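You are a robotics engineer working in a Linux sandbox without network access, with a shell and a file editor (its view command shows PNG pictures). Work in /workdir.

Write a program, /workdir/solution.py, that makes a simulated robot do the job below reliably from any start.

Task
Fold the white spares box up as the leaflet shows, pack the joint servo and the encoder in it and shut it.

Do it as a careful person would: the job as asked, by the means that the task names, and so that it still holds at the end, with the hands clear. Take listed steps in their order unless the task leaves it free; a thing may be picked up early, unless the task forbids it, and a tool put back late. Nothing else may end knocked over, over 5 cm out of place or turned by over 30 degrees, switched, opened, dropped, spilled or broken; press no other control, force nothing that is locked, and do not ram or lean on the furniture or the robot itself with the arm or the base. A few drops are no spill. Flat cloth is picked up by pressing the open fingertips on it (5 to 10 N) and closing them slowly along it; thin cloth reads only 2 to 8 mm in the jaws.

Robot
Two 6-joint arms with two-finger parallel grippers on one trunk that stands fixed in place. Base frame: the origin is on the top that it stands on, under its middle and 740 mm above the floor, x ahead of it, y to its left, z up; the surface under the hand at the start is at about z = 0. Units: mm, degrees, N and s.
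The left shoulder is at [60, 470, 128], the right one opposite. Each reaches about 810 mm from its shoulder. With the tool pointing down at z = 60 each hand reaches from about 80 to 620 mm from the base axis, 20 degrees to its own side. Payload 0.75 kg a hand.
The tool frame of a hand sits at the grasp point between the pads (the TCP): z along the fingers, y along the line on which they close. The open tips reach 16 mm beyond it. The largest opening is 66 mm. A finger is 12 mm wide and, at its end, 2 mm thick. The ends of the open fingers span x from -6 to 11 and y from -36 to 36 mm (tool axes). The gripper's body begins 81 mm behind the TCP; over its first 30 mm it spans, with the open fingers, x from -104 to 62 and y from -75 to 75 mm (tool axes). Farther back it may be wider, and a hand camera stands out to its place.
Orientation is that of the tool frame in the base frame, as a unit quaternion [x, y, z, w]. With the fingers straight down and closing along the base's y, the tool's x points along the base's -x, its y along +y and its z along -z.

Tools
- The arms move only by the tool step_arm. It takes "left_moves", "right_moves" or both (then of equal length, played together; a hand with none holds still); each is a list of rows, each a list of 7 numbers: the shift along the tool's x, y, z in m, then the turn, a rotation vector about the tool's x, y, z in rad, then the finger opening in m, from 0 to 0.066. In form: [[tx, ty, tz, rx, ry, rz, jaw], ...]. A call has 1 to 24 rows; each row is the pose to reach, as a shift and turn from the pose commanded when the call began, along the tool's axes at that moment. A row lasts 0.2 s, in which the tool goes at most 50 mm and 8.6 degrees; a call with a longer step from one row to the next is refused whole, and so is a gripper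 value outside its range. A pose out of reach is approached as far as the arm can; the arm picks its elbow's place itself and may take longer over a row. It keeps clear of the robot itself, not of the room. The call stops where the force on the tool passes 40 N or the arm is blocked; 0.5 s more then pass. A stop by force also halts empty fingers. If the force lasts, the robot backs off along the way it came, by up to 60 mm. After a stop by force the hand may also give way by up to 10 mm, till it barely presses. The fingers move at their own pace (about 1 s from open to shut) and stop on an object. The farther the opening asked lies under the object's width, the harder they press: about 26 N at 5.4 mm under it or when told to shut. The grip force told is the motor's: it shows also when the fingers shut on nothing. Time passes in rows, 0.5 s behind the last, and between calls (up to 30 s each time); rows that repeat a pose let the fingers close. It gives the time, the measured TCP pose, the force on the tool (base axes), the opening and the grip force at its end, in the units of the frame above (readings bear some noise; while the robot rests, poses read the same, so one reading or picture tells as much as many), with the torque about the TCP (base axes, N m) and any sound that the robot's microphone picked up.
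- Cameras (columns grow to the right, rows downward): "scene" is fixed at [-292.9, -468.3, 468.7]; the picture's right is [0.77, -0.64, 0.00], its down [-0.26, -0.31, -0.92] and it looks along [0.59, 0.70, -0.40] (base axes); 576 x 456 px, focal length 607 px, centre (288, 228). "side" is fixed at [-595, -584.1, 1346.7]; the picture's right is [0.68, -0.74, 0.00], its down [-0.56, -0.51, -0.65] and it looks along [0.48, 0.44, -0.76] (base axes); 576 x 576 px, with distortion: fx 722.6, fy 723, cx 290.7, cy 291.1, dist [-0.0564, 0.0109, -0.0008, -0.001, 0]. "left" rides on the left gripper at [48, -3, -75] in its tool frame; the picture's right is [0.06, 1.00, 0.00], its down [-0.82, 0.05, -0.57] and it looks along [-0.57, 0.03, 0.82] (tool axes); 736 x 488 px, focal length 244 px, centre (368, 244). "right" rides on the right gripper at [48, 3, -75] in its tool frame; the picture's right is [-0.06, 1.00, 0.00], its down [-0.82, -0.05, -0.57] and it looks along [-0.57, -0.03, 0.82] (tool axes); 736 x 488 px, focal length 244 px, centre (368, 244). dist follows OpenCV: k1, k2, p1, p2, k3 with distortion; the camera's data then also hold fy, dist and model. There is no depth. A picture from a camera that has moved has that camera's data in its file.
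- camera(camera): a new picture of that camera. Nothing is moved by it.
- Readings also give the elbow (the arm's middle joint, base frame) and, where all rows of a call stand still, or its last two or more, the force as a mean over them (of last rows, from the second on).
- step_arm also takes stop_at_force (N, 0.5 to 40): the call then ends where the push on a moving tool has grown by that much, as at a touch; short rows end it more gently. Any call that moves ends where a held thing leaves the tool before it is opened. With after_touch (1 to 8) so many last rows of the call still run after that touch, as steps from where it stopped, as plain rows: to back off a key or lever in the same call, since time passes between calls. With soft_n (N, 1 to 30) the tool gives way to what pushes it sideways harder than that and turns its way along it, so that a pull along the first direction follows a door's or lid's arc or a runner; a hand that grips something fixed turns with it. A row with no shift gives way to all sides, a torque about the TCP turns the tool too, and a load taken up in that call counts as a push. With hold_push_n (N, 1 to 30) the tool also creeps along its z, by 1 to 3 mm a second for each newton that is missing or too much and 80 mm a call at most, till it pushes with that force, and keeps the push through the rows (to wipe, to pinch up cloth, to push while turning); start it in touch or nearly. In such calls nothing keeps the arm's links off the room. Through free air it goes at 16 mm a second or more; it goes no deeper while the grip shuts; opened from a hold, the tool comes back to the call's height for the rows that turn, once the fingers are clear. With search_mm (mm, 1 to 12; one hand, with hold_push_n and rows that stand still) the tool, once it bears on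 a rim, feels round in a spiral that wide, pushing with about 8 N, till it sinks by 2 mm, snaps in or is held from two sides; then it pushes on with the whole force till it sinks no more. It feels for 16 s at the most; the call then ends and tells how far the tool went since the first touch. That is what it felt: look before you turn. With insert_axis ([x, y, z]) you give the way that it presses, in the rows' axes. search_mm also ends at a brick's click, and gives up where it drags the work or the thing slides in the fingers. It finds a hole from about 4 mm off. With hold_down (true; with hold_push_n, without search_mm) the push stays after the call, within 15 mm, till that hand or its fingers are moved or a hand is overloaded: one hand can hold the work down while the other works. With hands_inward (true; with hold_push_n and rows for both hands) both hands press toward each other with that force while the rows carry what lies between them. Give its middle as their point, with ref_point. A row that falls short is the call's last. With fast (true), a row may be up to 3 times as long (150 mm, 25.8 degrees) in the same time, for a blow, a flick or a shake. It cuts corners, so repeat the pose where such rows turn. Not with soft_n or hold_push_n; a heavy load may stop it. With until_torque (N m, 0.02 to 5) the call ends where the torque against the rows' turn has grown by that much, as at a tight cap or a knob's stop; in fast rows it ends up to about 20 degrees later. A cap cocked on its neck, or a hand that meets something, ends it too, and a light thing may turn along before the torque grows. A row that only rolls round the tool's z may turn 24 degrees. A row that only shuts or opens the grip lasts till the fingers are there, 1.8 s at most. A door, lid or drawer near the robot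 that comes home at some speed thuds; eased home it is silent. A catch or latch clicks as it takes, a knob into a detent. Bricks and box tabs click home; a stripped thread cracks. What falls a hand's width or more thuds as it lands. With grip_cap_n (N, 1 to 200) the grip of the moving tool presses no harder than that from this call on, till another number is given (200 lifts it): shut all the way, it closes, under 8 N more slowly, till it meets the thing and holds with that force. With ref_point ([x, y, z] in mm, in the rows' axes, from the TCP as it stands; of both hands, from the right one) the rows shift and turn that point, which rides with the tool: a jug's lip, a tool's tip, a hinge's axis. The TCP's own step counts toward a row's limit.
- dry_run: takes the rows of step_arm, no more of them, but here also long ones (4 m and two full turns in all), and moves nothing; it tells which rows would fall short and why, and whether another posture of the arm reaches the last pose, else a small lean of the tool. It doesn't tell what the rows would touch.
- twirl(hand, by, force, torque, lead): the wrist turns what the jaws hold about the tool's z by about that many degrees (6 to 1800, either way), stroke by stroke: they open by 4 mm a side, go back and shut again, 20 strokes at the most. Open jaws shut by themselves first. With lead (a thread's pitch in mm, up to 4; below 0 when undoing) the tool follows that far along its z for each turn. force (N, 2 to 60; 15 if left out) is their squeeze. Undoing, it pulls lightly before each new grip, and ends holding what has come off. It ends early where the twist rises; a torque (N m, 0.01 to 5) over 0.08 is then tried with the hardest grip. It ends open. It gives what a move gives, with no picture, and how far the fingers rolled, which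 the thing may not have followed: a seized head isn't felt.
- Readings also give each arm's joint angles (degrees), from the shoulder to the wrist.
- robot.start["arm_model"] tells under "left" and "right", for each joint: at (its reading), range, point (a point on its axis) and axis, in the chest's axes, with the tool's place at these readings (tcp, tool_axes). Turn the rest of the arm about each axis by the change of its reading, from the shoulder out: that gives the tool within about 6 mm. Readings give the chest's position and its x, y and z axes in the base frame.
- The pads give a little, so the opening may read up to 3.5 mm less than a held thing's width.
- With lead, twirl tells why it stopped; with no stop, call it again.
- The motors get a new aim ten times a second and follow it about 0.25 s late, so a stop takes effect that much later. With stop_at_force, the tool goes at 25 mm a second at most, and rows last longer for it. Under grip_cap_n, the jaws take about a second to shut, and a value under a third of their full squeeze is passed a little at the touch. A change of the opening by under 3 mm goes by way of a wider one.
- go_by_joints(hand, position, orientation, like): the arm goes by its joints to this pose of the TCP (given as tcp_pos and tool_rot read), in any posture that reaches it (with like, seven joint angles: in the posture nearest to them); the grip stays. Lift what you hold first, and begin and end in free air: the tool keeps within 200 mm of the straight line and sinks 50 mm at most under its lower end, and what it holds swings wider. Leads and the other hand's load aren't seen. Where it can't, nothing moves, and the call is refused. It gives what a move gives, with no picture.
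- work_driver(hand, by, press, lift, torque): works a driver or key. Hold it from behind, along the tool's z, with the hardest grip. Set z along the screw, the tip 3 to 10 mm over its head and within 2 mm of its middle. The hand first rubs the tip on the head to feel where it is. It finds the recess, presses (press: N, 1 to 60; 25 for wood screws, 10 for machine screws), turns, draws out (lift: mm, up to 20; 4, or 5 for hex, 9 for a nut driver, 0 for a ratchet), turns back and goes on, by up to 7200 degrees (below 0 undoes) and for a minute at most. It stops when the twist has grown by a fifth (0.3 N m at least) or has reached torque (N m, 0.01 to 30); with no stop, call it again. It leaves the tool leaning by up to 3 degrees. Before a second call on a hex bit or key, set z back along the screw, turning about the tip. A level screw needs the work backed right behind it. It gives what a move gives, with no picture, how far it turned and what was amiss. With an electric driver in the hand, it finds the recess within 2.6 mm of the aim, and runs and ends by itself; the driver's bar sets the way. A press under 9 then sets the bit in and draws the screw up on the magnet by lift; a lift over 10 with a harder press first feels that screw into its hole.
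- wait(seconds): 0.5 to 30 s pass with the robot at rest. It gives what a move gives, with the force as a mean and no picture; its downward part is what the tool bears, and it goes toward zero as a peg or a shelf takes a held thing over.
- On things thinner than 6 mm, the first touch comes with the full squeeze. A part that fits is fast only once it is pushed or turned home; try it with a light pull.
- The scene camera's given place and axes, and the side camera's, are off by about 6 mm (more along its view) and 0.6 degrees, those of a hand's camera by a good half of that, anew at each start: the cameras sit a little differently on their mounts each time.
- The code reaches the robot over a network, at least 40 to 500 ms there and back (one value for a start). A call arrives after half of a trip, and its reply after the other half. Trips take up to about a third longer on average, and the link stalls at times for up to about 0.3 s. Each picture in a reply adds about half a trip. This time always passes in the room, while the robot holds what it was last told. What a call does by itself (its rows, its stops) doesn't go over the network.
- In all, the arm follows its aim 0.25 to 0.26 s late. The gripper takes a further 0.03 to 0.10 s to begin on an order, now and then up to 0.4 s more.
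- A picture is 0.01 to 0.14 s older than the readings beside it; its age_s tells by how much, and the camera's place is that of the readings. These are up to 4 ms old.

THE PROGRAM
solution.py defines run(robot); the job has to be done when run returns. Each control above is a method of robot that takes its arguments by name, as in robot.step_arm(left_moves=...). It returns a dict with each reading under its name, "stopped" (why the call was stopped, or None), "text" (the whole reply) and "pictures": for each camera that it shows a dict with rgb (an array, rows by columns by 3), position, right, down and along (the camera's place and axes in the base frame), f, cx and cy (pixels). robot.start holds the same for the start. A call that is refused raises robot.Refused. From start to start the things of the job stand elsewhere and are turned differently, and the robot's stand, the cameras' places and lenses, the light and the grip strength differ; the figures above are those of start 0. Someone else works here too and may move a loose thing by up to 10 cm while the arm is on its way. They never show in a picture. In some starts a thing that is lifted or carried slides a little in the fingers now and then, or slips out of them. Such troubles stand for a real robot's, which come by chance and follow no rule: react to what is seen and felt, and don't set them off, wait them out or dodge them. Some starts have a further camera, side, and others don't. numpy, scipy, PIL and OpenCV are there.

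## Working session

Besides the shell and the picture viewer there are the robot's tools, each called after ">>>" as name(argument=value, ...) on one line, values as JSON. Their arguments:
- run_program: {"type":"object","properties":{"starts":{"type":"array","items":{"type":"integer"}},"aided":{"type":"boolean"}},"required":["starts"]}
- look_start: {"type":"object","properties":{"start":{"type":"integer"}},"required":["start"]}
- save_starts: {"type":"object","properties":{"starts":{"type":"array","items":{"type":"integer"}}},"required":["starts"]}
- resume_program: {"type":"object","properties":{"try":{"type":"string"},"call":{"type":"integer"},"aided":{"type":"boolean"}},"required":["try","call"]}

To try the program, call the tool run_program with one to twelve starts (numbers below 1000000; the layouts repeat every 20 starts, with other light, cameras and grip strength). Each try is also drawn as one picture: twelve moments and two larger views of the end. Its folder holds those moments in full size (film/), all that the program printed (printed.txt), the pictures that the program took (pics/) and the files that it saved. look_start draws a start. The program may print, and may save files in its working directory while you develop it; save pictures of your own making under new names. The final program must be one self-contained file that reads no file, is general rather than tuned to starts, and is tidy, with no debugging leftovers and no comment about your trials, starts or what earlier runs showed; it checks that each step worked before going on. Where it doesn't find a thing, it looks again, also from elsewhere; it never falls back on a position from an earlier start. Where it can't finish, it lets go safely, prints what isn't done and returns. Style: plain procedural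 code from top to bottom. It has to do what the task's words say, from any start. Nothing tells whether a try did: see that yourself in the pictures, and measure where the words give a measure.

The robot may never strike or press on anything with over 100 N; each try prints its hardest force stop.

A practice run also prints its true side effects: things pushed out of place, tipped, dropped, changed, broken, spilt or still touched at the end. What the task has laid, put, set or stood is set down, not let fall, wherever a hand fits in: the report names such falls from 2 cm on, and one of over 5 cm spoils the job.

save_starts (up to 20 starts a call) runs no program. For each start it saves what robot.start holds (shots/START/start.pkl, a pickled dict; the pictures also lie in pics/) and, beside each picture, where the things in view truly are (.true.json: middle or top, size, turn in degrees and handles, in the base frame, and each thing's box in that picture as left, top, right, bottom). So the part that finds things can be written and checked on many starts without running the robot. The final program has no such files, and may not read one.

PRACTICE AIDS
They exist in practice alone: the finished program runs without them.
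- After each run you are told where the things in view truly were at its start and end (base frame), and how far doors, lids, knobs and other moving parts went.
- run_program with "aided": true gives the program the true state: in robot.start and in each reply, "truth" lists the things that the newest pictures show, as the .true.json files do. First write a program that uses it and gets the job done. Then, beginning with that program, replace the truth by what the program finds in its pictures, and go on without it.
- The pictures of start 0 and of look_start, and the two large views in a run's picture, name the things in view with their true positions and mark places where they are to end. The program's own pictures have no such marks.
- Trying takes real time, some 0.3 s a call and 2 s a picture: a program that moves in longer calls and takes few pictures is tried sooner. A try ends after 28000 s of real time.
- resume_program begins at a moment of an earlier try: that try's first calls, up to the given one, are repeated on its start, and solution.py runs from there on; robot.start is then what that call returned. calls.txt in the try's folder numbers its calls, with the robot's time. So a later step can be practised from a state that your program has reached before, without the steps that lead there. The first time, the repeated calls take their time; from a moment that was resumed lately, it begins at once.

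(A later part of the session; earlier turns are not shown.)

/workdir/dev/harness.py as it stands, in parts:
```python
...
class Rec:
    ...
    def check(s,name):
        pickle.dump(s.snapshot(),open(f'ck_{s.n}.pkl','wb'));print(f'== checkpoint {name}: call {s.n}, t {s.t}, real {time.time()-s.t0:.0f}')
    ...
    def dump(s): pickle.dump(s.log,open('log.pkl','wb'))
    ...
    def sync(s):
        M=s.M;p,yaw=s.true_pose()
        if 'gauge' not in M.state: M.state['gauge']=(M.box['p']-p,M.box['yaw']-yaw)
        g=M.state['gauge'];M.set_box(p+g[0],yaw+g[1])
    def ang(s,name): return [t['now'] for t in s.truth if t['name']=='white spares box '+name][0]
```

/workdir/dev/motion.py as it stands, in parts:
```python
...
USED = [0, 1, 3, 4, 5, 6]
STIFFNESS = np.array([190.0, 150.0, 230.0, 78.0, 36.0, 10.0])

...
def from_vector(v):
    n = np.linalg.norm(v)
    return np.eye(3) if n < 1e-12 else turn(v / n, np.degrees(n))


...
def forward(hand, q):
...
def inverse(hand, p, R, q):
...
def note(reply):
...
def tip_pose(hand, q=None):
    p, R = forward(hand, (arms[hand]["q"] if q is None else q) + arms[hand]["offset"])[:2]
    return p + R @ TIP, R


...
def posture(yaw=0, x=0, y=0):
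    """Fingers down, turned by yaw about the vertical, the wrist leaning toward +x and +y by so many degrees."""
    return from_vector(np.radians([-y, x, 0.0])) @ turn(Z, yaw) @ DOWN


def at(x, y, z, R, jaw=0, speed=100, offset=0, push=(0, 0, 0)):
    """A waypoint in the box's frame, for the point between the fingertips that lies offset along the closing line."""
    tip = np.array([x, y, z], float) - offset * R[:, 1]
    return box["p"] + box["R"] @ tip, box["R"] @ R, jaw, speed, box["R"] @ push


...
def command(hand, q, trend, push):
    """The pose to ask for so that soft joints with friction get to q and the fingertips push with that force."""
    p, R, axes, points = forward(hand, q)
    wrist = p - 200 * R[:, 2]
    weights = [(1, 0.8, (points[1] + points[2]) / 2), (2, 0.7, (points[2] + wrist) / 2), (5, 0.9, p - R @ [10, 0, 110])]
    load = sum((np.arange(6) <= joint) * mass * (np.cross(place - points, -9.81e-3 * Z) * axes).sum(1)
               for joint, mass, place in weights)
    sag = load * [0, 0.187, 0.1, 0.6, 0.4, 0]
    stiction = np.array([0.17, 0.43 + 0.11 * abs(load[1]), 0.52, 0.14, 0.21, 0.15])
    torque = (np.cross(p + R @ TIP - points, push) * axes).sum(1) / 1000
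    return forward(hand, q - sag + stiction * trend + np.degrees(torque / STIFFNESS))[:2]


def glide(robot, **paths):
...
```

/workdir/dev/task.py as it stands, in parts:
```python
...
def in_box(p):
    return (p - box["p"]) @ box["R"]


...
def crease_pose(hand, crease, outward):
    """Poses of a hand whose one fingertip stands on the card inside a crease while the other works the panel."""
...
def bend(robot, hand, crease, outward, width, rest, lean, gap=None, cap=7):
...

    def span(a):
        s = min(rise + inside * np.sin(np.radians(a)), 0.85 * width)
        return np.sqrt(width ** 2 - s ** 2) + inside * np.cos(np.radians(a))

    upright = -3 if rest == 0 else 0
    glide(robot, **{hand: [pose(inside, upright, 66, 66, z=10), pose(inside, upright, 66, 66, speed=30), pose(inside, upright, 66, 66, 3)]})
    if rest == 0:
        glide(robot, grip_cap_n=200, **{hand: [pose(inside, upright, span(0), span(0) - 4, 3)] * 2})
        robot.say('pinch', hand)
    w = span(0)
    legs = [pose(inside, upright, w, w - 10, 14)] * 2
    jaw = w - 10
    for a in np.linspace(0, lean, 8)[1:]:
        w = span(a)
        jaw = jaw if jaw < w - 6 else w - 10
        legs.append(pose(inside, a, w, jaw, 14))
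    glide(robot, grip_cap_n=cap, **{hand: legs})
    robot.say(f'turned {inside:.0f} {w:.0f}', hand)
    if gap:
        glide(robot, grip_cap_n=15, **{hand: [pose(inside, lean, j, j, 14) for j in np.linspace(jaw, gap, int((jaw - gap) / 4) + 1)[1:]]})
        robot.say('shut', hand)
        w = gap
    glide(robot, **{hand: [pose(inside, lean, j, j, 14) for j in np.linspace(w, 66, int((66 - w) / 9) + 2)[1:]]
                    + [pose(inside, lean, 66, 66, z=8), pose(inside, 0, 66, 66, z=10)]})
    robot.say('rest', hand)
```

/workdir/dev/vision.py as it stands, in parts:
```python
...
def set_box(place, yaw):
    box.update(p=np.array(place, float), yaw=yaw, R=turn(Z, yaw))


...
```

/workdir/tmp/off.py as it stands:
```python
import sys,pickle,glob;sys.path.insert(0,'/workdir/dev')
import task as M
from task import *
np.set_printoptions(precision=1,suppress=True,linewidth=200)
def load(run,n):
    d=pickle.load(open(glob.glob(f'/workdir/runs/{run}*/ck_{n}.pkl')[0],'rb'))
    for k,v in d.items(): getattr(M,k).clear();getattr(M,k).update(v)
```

```bash
cd /workdir; cat > tmp/t5.py <<'E'
import sys;sys.path.insert(0,'tmp')
from off import *
np.set_printoptions(precision=2)
D=[];T=[]
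for run,ck in(('009',('007',44)),('011',('009',48)),('013',('007',44)),('014',('007',44)),('015',('014',57)),('016',('015',67))):
    load(*ck)
    for n,name,k,r in pickle.load(open(glob.glob(f'runs/{run}*/log.pkl')[0],'rb')):
        if name!='step_arm':continue
        note(r)
        for h in HANDS:
            if h+'_moves' not in k: continue
            a=arms[h];row=np.array(k[h+'_moves'][-1]);p,R=a['sent'];a['sent']=p+R@row[:3]*1000,R@from_vector(row[3:6])
            qc=inverse(h,*a['sent'],a['q']);q0=inverse(h,*command(h,a['q'],0,np.zeros(3)),a['q'])
            P,Q,axes,pts=forward(h,a['q']);J=np.c_[np.cross(axes,P-pts)/1000,axes]
            D.append(np.radians(qc-q0));T.append(-J@np.r_[r[h+'_wrist_force'],r[h+'_ft_torque']])
D=np.array(D);T=np.array(T)
for j in range(6):
    A=np.c_[D[:,j],np.ones(len(D))];c=np.linalg.lstsq(A,T[:,j],rcond=None)[0];print(j,c,(T[:,j]-A@c).std(),T[:,j].std())
j=1
print(np.c_[np.degrees(D[:,1]),T[:,1],np.degrees(D[:,2]),T[:,2]][::2].T)
E
python tmp/t5.py
```

```text
0 [143.26   0.16] 0.454627027159906 1.2905003635643364
1 [188.81  -0.31] 1.132712910670033 4.098791506112698
2 [331.77  -0.44] 1.5498277179729336 2.493796594782021
3 [68.77  0.1 ] 0.2730356149917051 0.7949958434512846
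4 [132.75   0.03] 0.8587948070142232 1.1094575383557197
5 [ 9.89 -0.02] 0.05442632863690918 0.07431516624019004
[[-0.53 -0.21  2.82  0.43 -0.07 -0.07  0.02 -0.16  0.67  0.41  0.23  0.12 -0.05  2.01  2.9   1.43  2.85  0.83  2.97  2.9   2.44  2.82  2.55  2.45  2.17  2.29  2.44  2.65  2.34  2.25]
 [ 0.19  0.56  7.64 -0.21 -0.37  0.71  0.44 -1.63  0.94 -0.25  0.3  -1.5   1.34  8.71 11.32  2.17  8.18  1.81  9.9  11.17  7.92  8.01  6.54  8.22  8.03  6.97  7.6   6.72  8.53  7.26]
 [ 0.6   0.1   1.02 -0.08  0.2   0.36  0.37  0.09  0.19  0.41  0.26  0.21  0.14  0.79  0.8   0.29  0.79  0.53  0.92  0.87  1.02  0.77  0.44  0.69  1.08  0.94  0.43  0.28  0.61  0.66]
 [ 1.83  1.39  5.48  0.07  0.33  2.91  0.85 -3.09  1.84 -0.8   1.53 -1.04  3.3   5.04  5.87 -0.49  2.45 -1.43  5.1   8.53  4.49  4.53  1.82  3.75  4.69  3.93  2.46  0.65  6.13  4.05]]
```

```bash
cd /workdir; python - <<'E'
s=open('dev/motion.py').read()
s=s.replace("[190.0, 150.0, 230.0, 78.0, 36.0, 10.0]","[150.0, 190.0, 290.0, 70.0, 50.0, 10.0]")
s=s.replace("stiction * trend +","stiction * trend * (1 - 0.025 * np.linalg.norm(push)) +")
open('dev/motion.py','w').write(s)
s=open('dev/task.py').read()
s=s.replace("span(0) - 4, 3)","span(0) - 8, 3)").replace("w - 10, 14)] * 2\n    jaw = w - 10","w - 14, 14)] * 2\n    jaw = w - 14").replace("jaw if jaw < w - 6 else w - 10","jaw if jaw < w - 10 else w - 14")
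s=s.replace("grip_cap_n=cap,","grip_cap_n=10 if rest == 0 else cap,").replace(", 14)",", 15)")
open('dev/task.py','w').write(s)
E
cat > solution.py <<'E'
import sys; sys.path.insert(0,'/workdir/dev')
import task as M
from task import *
from harness import Rec
def run(robot):
    robot=Rec(robot,M); robot.load('007',44); robot.sync()
    for name,c,u,w,gap in (('right side',(76.5,0),(1,0),48.9,10),('left side',(-76.5,20),(-1,0),48.9,10)):
        glide(robot,left=[at(c[0]+20*u[0],c[1],90,posture(-90),66,200)])
        bend(robot,'left',c,u,w,0,52); robot.sync()
        bend(robot,'left',c,u,w,robot.ang(name),48); robot.sync()
        bend(robot,'left',c,u,w,robot.ang(name),45,gap); robot.sync()
        glide(robot,left=[at(*c,100,posture(-90),66)])
        robot.check(name)
    robot.dump()
E
```

```text
(no output)
```

>>> resume_program(try="007_start11", call=44, aided=true)

```text
start 11: the program ran to its end; ended at 167 s after 26 calls; force stops 0; side effects: none; picture: runs/020_start11/film.png
truly, at the start (base frame, mm): white spares box middle [225.0, 24.0, 2.0], turned 18.0 degrees; joint servo middle [158.0, -214.0, 10.0], turned -31.0 degrees; white spares box inside top [225.0, 25.0, 3.0], turned 18.0 degrees; encoder middle [461.0, -129.0, 10.0], turned -26.0 degrees; white spares box right side middle [322.0, 55.0, 2.0], turned to -0.0 degrees (shut 90.0, open 0.0); white spares box right front ear middle [354.0, -48.0, 2.0], turned to -0.0 degrees (shut 90.0, open 0.0); white spares box right back ear middle [289.0, 155.0, 2.0], turned to 0.0 degrees (shut 90.0, open 0.0); white spares box front wall middle [258.0, -77.0, 2.0], turned to -0.0 degrees (shut 90.0, open 0.0); white spares box wall top middle [266.0, -104.0, 2.0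], turned to -0.0 degrees (shut 90.0, open 0.0); white spares box back wall middle [193.0, 125.0, 2.0], turned to -0.0 degrees (shut 90.0, open 0.0); white spares box inner wall middle [275.0, -130.0, 2.0], turned to 0.0 degrees (shut 90.0, open 0.0); leaflet middle [607.0, 26.0, 133.0], turned -90.0 degrees; red patch lead middle [317.0, -291.0, 3.0]; white spares box left side middle [129.0, -7.0, 2.0], turned to -0.0 degrees (shut 90.0, open 0.0); white spares box right lid wing middle [248.0, 252.0, 2.0], turned to 0.0 degrees (shut 90.0, open 0.0); white spares box left front ear middle [162.0, -109.0, 2.0], turned to -0.0 degrees (shut 90.0, open 0.0)
truly, at the end (base frame, mm): white spares box middle [221.0, 40.0, 2.0], turned 5.0 degrees; joint servo middle [158.0, -214.0, 10.0], turned -31.0 degrees; white spares box inside top [221.0, 42.0, 3.0], turned 5.0 degrees; encoder middle [461.0, -129.0, 10.0], turned -26.0 degrees; white spares box left side middle [139.0, 33.0, 25.0], turned to 74.8 degrees (shut 90.0, open 0.0); white spares box left back ear middle [130.0, 138.0, 25.0], turned to 0.1 degrees (shut 90.0, open 0.0); white spares box left front ear middle [148.0, -74.0, 25.0], turned to -0.1 degrees (shut 90.0, open 0.0); white spares box back wall middle [212.0, 146.0, 2.0], turned to -0.0 degrees (shut 90.0, open 0.0); white spares box front wall middle [230.0, -66.0, 2.0], turned to 0.4 degrees (shut 90.0, open 0.0); white spares box wall top middle [233.0, -93.0, 2.0], turned to 0.1 degrees (shut 90.0, open 0.0); white spares box right side middle [322.0, 49.0, 2.0], turned to 0.1 degrees (shut 90.0, open 0.0); white spares box left lid wing middle [113.0, 242.0, 2.0], turned to 0.2 degrees (shut 90.0, open 0.0); white spares box right back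 ear middle [313.0, 154.0, 2.0], turned to 0.2 degrees (shut 90.0, open 0.0); white spares box inner wall middle [235.0, -121.0, 2.0], turned to -0.0 degrees (shut 90.0, open 0.0); red patch lead middle [317.0, -291.0, 3.0]; white spares box lid middle [204.0, 247.0, 2.0], turned to 0.0 degrees (shut 90.0, open 0.0)
truly, parts that move: white spares box right side turns from 90 (shut) to 0 (open) degrees: -0 at the start, -0 to 0.2 on the way, 0.1 at the end; white spares box right front ear turns from 90 (shut) to 0 (open) degrees: -0 at the start, -0 to 0.3 on the way, 0.3 at the end; white spares box right back ear turns from 90 (shut) to 0 (open) degrees: 0 at the start, 0 to 0.2 on the way, 0.2 at the end; white spares box front wall turns from 90 (shut) to 0 (open) degrees: -0 at the start, -0 to 0.6 on the way, 0.4 at the end; white spares box wall top turns from 90 (shut) to 0 (open) degrees: -0 at the start, -0 to 0.2 on the way, 0.1 at the end; white spares box back wall turns from 90 (shut) to 0 (open) degrees: -0 at the start, -0.1 to 0.2 on the way, -0 at the end; white spares box inner wall turns from 90 (shut) to 0 (open) degrees: 0 at the start, 0 to 0 on the way, -0 at the end; white spares box left side turns from 90 (shut) to 0 (open) degrees: -0 at the start, -0 to 142.5 on the way, 74.8 at the end
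[47] pinch l[96.4 -0.6  2. ] err[ 1.8 -0.6  1.6] F[ 2. -2.  4.] w53.7 | box[210, 43, 2],5,t0
[48] turned 13 56 l[84.9  0.  21.3] err[ 3.8  0.  -2.6] F[ 4. -4. 15.] w43.3 | box[209, 43, 2],5,t0
[49] rest l[97.2  0.   9.9] err[ 0.3  0.  -0.1] F[ 0. -0. -1.] w66.2 | box[207, 43, 2],5,t0
[51] turned 13 56 l[80.8 -0.9 20.4] err[-1.9 -0.9 -2.5] F[-1.  1. 17.] w44.0 | box[209, 43, 2],5,t0
[52] rest l[96.1  0.7  9.9] err[-0.8  0.7 -0.1] F[-2.  3. -2.] w65.8 | box[209, 43, 2],5,t0
[54] turned 13 57 l[81.  -0.3 18.5] err[-3.  -0.3 -3.6] F[-2.  2. 15.] w41.2 | box[210, 42, 2],5,t0
[55] shut l[70.6 -0.6  8.1] err[ 3.1 -0.6  2.6] F[ 2.  6. 17.] w10.6 | box[211, 41, 2],5,t0
[56] rest l[96.7 -0.4  9.4] err[-0.2 -0.4 -0.6] F[-3.  4. -2.] w65.3 | box[210, 42, 2],5,t0
== checkpoint right side: call 57, t 126.9, real 86
[60] pinch l[-96.3  20.6   0.9] err[-1.7  0.6  0.5] F[-1.  1.  1.] w53.8 | box[213, 42, 2],5,t0
[61] turned 13 56 l[-86.9  19.1  22. ] err[-5.9 -0.9 -1.9] F[-8.  8. 16.] w45.5 | box[216, 42, 2],5,t0 LS=54
[62] rest l[-95.7  18.9  11. ] err[ 1.2 -1.1  1. ] F[ 0. -0. -0.] w66.1 | box[219, 42, 2],5,t0 LS=24
[64] turned 17 48 l[-76.8  18.8  20.9] err[-1.1 -1.2  1. ] F[-4.  6. 17.] w45.5 | box[219, 42, 2],5,t0 LS=88
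[65] rest l[-91.8  20.   10.7] err[ 0.9 -0.   0.7] F[-1.  1. -1.] w66.0 | box[220, 41, 2],5,t0 LS=43
[67] turned 26 44 l[-63.   19.5  14.4] err[ 3.3 -0.5 -3.2] F[-4. 10. 14.] w31.1 | box[219, 40, 2],5,t0 LS=117
[68] shut l[-58.7  18.7   9.4] err[-4.5 -1.3  3.9] F[-5.  8. 24.] w12.9 | box[219, 40, 2],5,t0 LS=142 LBE=-12 LFE=-12
[69] rest l[-83.6  19.2  10.8] err[ 0.1 -0.8  0.8] F[ 1. -3.  0.] w66.0 | box[221, 40, 2],5,t0 LS=75
== checkpoint left side: call 70, t 166.8, real 170
```

```bash
cd /workdir; head -12 runs/020*/printed.txt
```

```text
[47] pinch l[96.4 -0.6  2. ] err[ 1.8 -0.6  1.6] F[ 2. -2.  4.] w53.7 | box[210, 43, 2],5,t0
[48] turned 13 56 l[84.9  0.  21.3] err[ 3.8  0.  -2.6] F[ 4. -4. 15.] w43.3 | box[209, 43, 2],5,t0
[49] rest l[97.2  0.   9.9] err[ 0.3  0.  -0.1] F[ 0. -0. -1.] w66.2 | box[207, 43, 2],5,t0
[51] turned 13 56 l[80.8 -0.9 20.4] err[-1.9 -0.9 -2.5] F[-1.  1. 17.] w44.0 | box[209, 43, 2],5,t0
[52] rest l[96.1  0.7  9.9] err[-0.8  0.7 -0.1] F[-2.  3. -2.] w65.8 | box[209, 43, 2],5,t0
[54] turned 13 57 l[81.  -0.3 18.5] err[-3.  -0.3 -3.6] F[-2.  2. 15.] w41.2 | box[210, 42, 2],5,t0
[55] shut l[70.6 -0.6  8.1] err[ 3.1 -0.6  2.6] F[ 2.  6. 17.] w10.6 | box[211, 41, 2],5,t0
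[56] rest l[96.7 -0.4  9.4] err[-0.2 -0.4 -0.6] F[-3.  4. -2.] w65.3 | box[210, 42, 2],5,t0
== checkpoint right side: call 57, t 126.9, real 86
[60] pinch l[-96.3  20.6   0.9] err[-1.7  0.6  0.5] F[-1.  1.  1.] w53.8 | box[213, 42, 2],5,t0
[61] turned 13 56 l[-86.9  19.1  22. ] err[-5.9 -0.9 -1.9] F[-8.  8. 16.] w45.5 | box[216, 42, 2],5,t0 LS=54
[62] rest l[-95.7  18.9  11. ] err[ 1.2 -1.1  1. ] F[ 0. -0. -0.] w66.1 | box[219, 42, 2],5,t0 LS=24
```

```bash
cd /workdir; cat > solution.py <<'E'
import sys; sys.path.insert(0,'/workdir/dev')
import task as M
from task import *
from harness import Rec
def run(robot):
    robot=Rec(robot,M); robot.load('007',44); robot.sync()
    name,c,u,width='right side',(76.5,0),(1,0),48.9
    glide(robot,left=[at(c[0]+20*u[0],c[1],60,posture(-90),66,200)])
    inside=12.6;w=61.5
    pose=crease_pose('left',np.array(c),u)
    for up,press,cap in [(-3,19,7),(-3,19,5),(-3,19,3.5),(-3,19,10),(-3,13,7),(-3,13,5),(-1.5,19,7),(0,19,7),(-4.5,19,7),(-6,19,7),(-3,9,4),(-3,19,7)]:
        robot.sync()
        glide(robot,grip_cap_n=200,left=[pose(inside,up,66,66,z=10),pose(inside,up,66,66,speed=30),pose(inside,up,66,66,3)]+[pose(inside,up,w,w-7,3)]*2+[pose(inside,up,w,w-7,press)])
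        p,R=tip_pose('left');a=(box['R'].T@R)[2,1];w1=arms['left']['width'];z=in_box(p)[2];f1=robot.log[-1][3]['left_gripper_force']
        glide(robot,grip_cap_n=cap,left=[pose(inside,up,w,0,press)]*2+[pose(inside,10,w,0,press)])
        print((up,press,cap),f'z {z:.1f} lean {np.degrees(a):.1f} w {w1} {f1} ->',arms['left']['width'],'angle',robot.ang(name),'F',arms['left']['force'])
        glide(robot,left=[pose(inside,10,66,66,5),pose(inside,10,66,66,z=10)])
    robot.dump()
E
```

```text
(no output)
```

>>> resume_program(try="007_start11", call=44, aided=true)

```text
start 11: the program ran to its end; ended at 238 s after 37 calls; force stops 0; side effects: none; picture: runs/021_start11/film.png
truly, at the start (base frame, mm): white spares box middle [225.0, 24.0, 2.0], turned 18.0 degrees; joint servo middle [158.0, -214.0, 10.0], turned -31.0 degrees; white spares box inside top [225.0, 25.0, 3.0], turned 18.0 degrees; encoder middle [461.0, -129.0, 10.0], turned -26.0 degrees; white spares box right side middle [322.0, 55.0, 2.0], turned to -0.0 degrees (shut 90.0, open 0.0); white spares box right front ear middle [354.0, -48.0, 2.0], turned to -0.0 degrees (shut 90.0, open 0.0); white spares box right back ear middle [289.0, 155.0, 2.0], turned to 0.0 degrees (shut 90.0, open 0.0); white spares box front wall middle [258.0, -77.0, 2.0], turned to -0.0 degrees (shut 90.0, open 0.0); white spares box wall top middle [266.0, -104.0, 2.0], turned to -0.0 degrees (shut 90.0, open 0.0); white spares box back wall middle [193.0, 125.0, 2.0], turned to -0.0 degrees (shut 90.0, open 0.0); white spares box inner wall middle [275.0, -130.0, 2.0], turned to 0.0 degrees (shut 90.0, open 0.0); leaflet middle [607.0, 26.0, 133.0], turned -90.0 degrees; red patch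 lead middle [317.0, -291.0, 3.0]; white spares box left side middle [129.0, -7.0, 2.0], turned to -0.0 degrees (shut 90.0, open 0.0); white spares box right lid wing middle [248.0, 252.0, 2.0], turned to 0.0 degrees (shut 90.0, open 0.0); white spares box left front ear middle [162.0, -109.0, 2.0], turned to -0.0 degrees (shut 90.0, open 0.0)
truly, at the end (base frame, mm): white spares box middle [172.0, 40.0, 2.0], turned 5.0 degrees; joint servo middle [158.0, -214.0, 10.0], turned -31.0 degrees; white spares box inside top [172.0, 41.0, 3.0], turned 5.0 degrees; encoder middle [461.0, -129.0, 10.0], turned -26.0 degrees; white spares box right side middle [273.0, 49.0, 2.0], turned to 0.1 degrees (shut 90.0, open 0.0); white spares box right back ear middle [262.0, 154.0, 2.0], turned to 0.4 degrees (shut 90.0, open 0.0); white spares box right front ear middle [282.0, -58.0, 2.0], turned to 0.3 degrees (shut 90.0, open 0.0); white spares box front wall middle [182.0, -66.0, 2.0], turned to 0.0 degrees (shut 90.0, open 0.0); white spares box back wall middle [162.0, 145.0, 2.0], turned to -0.0 degrees (shut 90.0, open 0.0); white spares box wall top middle [184.0, -94.0, 2.0], turned to 0.2 degrees (shut 90.0, open 0.0); white spares box inner wall middle [187.0, -121.0, 2.0], turned to -0.0 degrees (shut 90.0, open 0.0); white spares box left side middle [71.0, 30.0, 2.0], turned to 0.1 degrees (shut 90.0, open 0.0); white spares box right lid wing middle [243.0, 258.0, 2.0], turned to 0.6 degrees (shut 90.0, open 0.0); white spares box left back ear middle [61.0, 135.0, 2.0], turned to 0.1 degrees (shut 90.0, open 0.0); white spares box left front ear middle [81.0, -77.0, 2.0], turned to 0.1 degrees (shut 90.0, open 0.0); red patch lead middle [317.0, -291.0,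 3.0]
truly, parts that move: white spares box right side turns from 90 (shut) to 0 (open) degrees: -0 at the start, -0 to 14.1 on the way, 0.1 at the end; white spares box right front ear turns from 90 (shut) to 0 (open) degrees: -0 at the start, -0 to 0.3 on the way, 0.3 at the end; white spares box right back ear turns from 90 (shut) to 0 (open) degrees: 0 at the start, 0 to 0.4 on the way, 0.4 at the end; white spares box front wall turns from 90 (shut) to 0 (open) degrees: -0 at the start, -0 to 0.4 on the way, 0 at the end; white spares box wall top turns from 90 (shut) to 0 (open) degrees: -0 at the start, -0 to 0.2 on the way, 0.2 at the end; white spares box back wall turns from 90 (shut) to 0 (open) degrees: -0 at the start, -0.1 to 0.1 on the way, -0 at the end; white spares box inner wall turns from 90 (shut) to 0 (open) degrees: 0 at the start, 0 to 0 on the way, -0 at the end; white spares box left side turns from 90 (shut) to 0 (open) degrees: -0 at the start, -0 to 0.1 on the way, 0.1 at the end
(-3, 19, 7) z 2.0 lean -2.4 w 54.0 0.1 -> 51.7 angle 14.1 F [ 6.  -5.5 21.5]
(-3, 19, 5) z 1.9 lean -2.5 w 54.6 0.0 -> 32.6 angle 0.2 F [-4.   0.8 20.1]
(-3, 19, 3.5) z 1.8 lean -2.6 w 54.6 1.2 -> 32.8 angle 0.1 F [-3.5  0.  20.6]
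(-3, 19, 10) z 1.9 lean -2.6 w 54.5 0.7 -> 52.4 angle 13.7 F [ 3.6 -1.5 23.3]
(-3, 13, 7) z 1.8 lean -2.7 w 54.4 0.1 -> 51.0 angle 13.5 F [ 4.6 -3.9 14.3]
(-3, 13, 5) z 1.9 lean -2.4 w 55.3 1.7 -> 37.6 angle 0.1 F [ 0.7 -3.5 13.6]
(-1.5, 19, 7) z 2.2 lean -1.6 w 57.6 6.1 -> 42.0 angle 0.1 F [-5.2 -1.1 22.2]
(0, 19, 7) z 2.8 lean 0.0 w 57.1 4.8 -> 40.5 angle 0.1 F [-2.4 -1.2 19.4]
(-4.5, 19, 7) z 2.5 lean -3.6 w 54.4 0.2 -> 18.4 angle 0.1 F [-2.4  0.9 21.6]
(-6, 19, 7) z 3.2 lean -5.0 w 54.1 0.1 -> 11.4 angle -0.0 F [ 3.4 -4.1 16.5]
(-3, 9, 4) z 1.9 lean -2.6 w 55.5 1.2 -> 33.8 angle 0.0 F [-0.1 -1.8  4. ]
(-3, 19, 7) z 1.7 lean -2.6 w 54.9 0.6 -> 51.4 angle 13.5 F [ 5.9 -5.5 22.4]
```

```bash
cd /workdir
python - <<'E'
import sys;sys.path.insert(0,'tmp')
from off import *
load('020',70)
def ok(h,wp):
    q0=np.array([60.,20,0,0,70,0]) if h=='left' else np.array([60.,20,0,0,70,0])
    q=arms[h]['q']
    p,R=wp[:2]
    q=inverse(h,p-R@TIP,R,q)
    return q
for y0 in (0,20,40):
    set_box([225,y0,0],0)
    for h,c,u,ins in (('right',(0,-132.1),(0,-1),7.5),('left',(0,281.7),(0,1),21),('left',(76.5,20),(1,0),12),('right',(76.5,-20),(1,0),12),('left',(-72,215),(-1,0),21)):
        pose=crease_pose(h,np.array(c),u)
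        print(y0,h,c,ok(h,pose(ins,-3,66,66)),ok(h,pose(ins,50,50,50)))
print(arms['right']['limits'].T)
import json
sys.path.insert(0,'tmp');import truths
for i in range(20):
    T=truths.load(i)
    T=T if isinstance(T,dict) else {t['name']:t for t in T}
    print(i,[ (np.array(t['corners'])[:,0].min(),np.array(t['corners'])[:,1].max()) for n,t in T.items() if 'lead' in n and 'corners' in t and np.array(t['corners'])[:,0].min()<330],T['joint servo']['centre'][:2],T['encoder']['centre'][:2],T['white spares box']['centre'][:2],T['white spares box']['yaw'],T['leaflet']['centre'][:2])
E
```

```text
0 right (0, -132.1) [ 60.9  11.2 119.3   2.   46.9  59.5] [ 71.2  45.4  71.7 -15.2 110.7  72.2]
0 left (0, 281.7) [ 44.4  -5.9 142.2   3.3  41.7  42. ] [ 64.9  25.8 109.3 -19.   92.   72.5]
0 left (76.5, 20) [ 58.9  42.   66.6   2.6  73.1 -32. ] [ 79.9  34.9  92.1 -60.1  60.5  25.2]
0 right (76.5, -20) [ 58.9  42.   66.5   2.7  73.1 -32. ] [ 80.   34.9  92.  -60.1  60.5  25.2]
0 left (-72, 215) [ 74.9  -0.7 135.9  -4.2  44.1 -12.2] [ 44.4  22.2 115.9  32.6  83.5 -62. ]
20 right (0, -132.1) [ 62.4  13.9 115.2   1.9  48.3  61.1] [ 71.9  49.2  64.2 -15.1 114.4  71.8]
20 left (0, 281.7) [ 40.7  -8.3 144.8   3.5  41.6  38.1] [ 63.6  23.4 113.7 -19.9  89.8  72.3]
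20 left (76.5, 20) [ 57.7  38.5  73.1   2.7  70.1 -33.3] [ 79.5  31.9  97.7 -61.7  58.9  27.7]
20 right (76.5, -20) [ 60.   45.9  59.2   2.6  76.5 -30.7] [ 80.4  38.   86.1 -58.6  62.3  22.6]
20 left (-72, 215) [ 73.6  -3.8 139.8  -4.2  43.3 -13.4] [ 42.1  20.4 119.2  31.1  83.1 -64.1]
40 right (0, -132.1) [ 63.8  16.5 111.    1.8  49.8  62.6] [ 72.5  53.7  55.4 -15.1 118.8  71.1]
40 left (0, 281.7) [ 36.6 -10.5 147.2   3.7  41.7  33.8] [ 62.2  21.1 118.  -21.   87.6  72.1]
40 left (76.5, 20) [ 56.5  35.3  78.9   2.7  67.5 -34.7] [ 79.   29.2 103.  -63.3  57.4  30.1]
40 right (76.5, -20) [ 61.   50.5  50.4   2.6  80.6 -29.5] [ 80.8  41.2  79.7 -57.2  64.2  19.8]
40 left (-72, 215) [ 72.2  -7.1 143.5  -4.2  42.8 -14.7] [ 39.7  18.8 122.2  29.5  82.7 -66.1]
[[-175. -104.    2. -175. -105. -175.]
 [ 175.   70.  178.  175.  126.  175.]]
0 [(np.float64(247.0), np.float64(-176.0))] [184.0, -83.0] [410.0, -79.0] [194.0, 117.0] 29.0 [529.0, 259.0]
1 [(np.float64(282.0), np.float64(-227.0)), (np.float64(197.0), np.float64(-226.0))] [115.0, -192.0] [334.0, -138.0] [168.0, 152.0] 33.0 [508.0, 107.0]
2 [] [98.0, -5.0] [264.0, -44.0] [135.0, 224.0] 9.0 [499.0, 148.0]
3 [(np.float64(247.0), np.float64(-226.0))] [121.0, -183.0] [273.0, -154.0] [189.0, 95.0] -21.0 [563.0, 121.0]
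4 [(np.float64(282.0), np.float64(-277.0))] [348.0, -130.0] [139.0, -138.0] [156.0, 104.0] -10.0 [472.0, 151.0]
5 [(np.float64(297.0), np.float64(-226.0))] [335.0, -181.0] [128.0, -68.0] [265.0, 118.0] -17.0 [594.0, 72.0]Traceback (most recent call last):
  File "<stdin>", line 21, in <module>
KeyError: 'leaflet'
```

```bash
cd /workdir; ls; wc -l dev/*.py; cat solution.py
```

```text
dev
pics
runs
shots
solution.py
start0
tmp
   57 dev/harness.py
  178 dev/motion.py
   21 dev/t_track.py
  108 dev/task.py
  248 dev/vision.py
  612 total
import sys; sys.path.insert(0,'/workdir/dev')
import task as M
from task import *
from harness import Rec
def run(robot):
    robot=Rec(robot,M); robot.load('007',44); robot.sync()
    name,c,u,width='right side',(76.5,0),(1,0),48.9
    glide(robot,left=[at(c[0]+20*u[0],c[1],60,posture(-90),66,200)])
    inside=12.6;w=61.5
    pose=crease_pose('left',np.array(c),u)
    for up,press,cap in [(-3,19,7),(-3,19,5),(-3,19,3.5),(-3,19,10),(-3,13,7),(-3,13,5),(-1.5,19,7),(0,19,7),(-4.5,19,7),(-6,19,7),(-3,9,4),(-3,19,7)]:
        robot.sync()
        glide(robot,grip_cap_n=200,left=[pose(inside,up,66,66,z=10),pose(inside,up,66,66,speed=30),pose(inside,up,66,66,3)]+[pose(inside,up,w,w-7,3)]*2+[pose(inside,up,w,w-7,press)])
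        p,R=tip_pose('left');a=(box['R'].T@R)[2,1];w1=arms['left']['width'];z=in_box(p)[2];f1=robot.log[-1][3]['left_gripper_force']
        glide(robot,grip_cap_n=cap,left=[pose(inside,up,w,0,press)]*2+[pose(inside,10,w,0,press)])
        print((up,press,cap),f'z {z:.1f} lean {np.degrees(a):.1f} w {w1} {f1} ->',arms['left']['width'],'angle',robot.ang(name),'F',arms['left']['force'])
        glide(robot,left=[pose(inside,10,66,66,5),pose(inside,10,66,66,z=10)])
    robot.dump()
```

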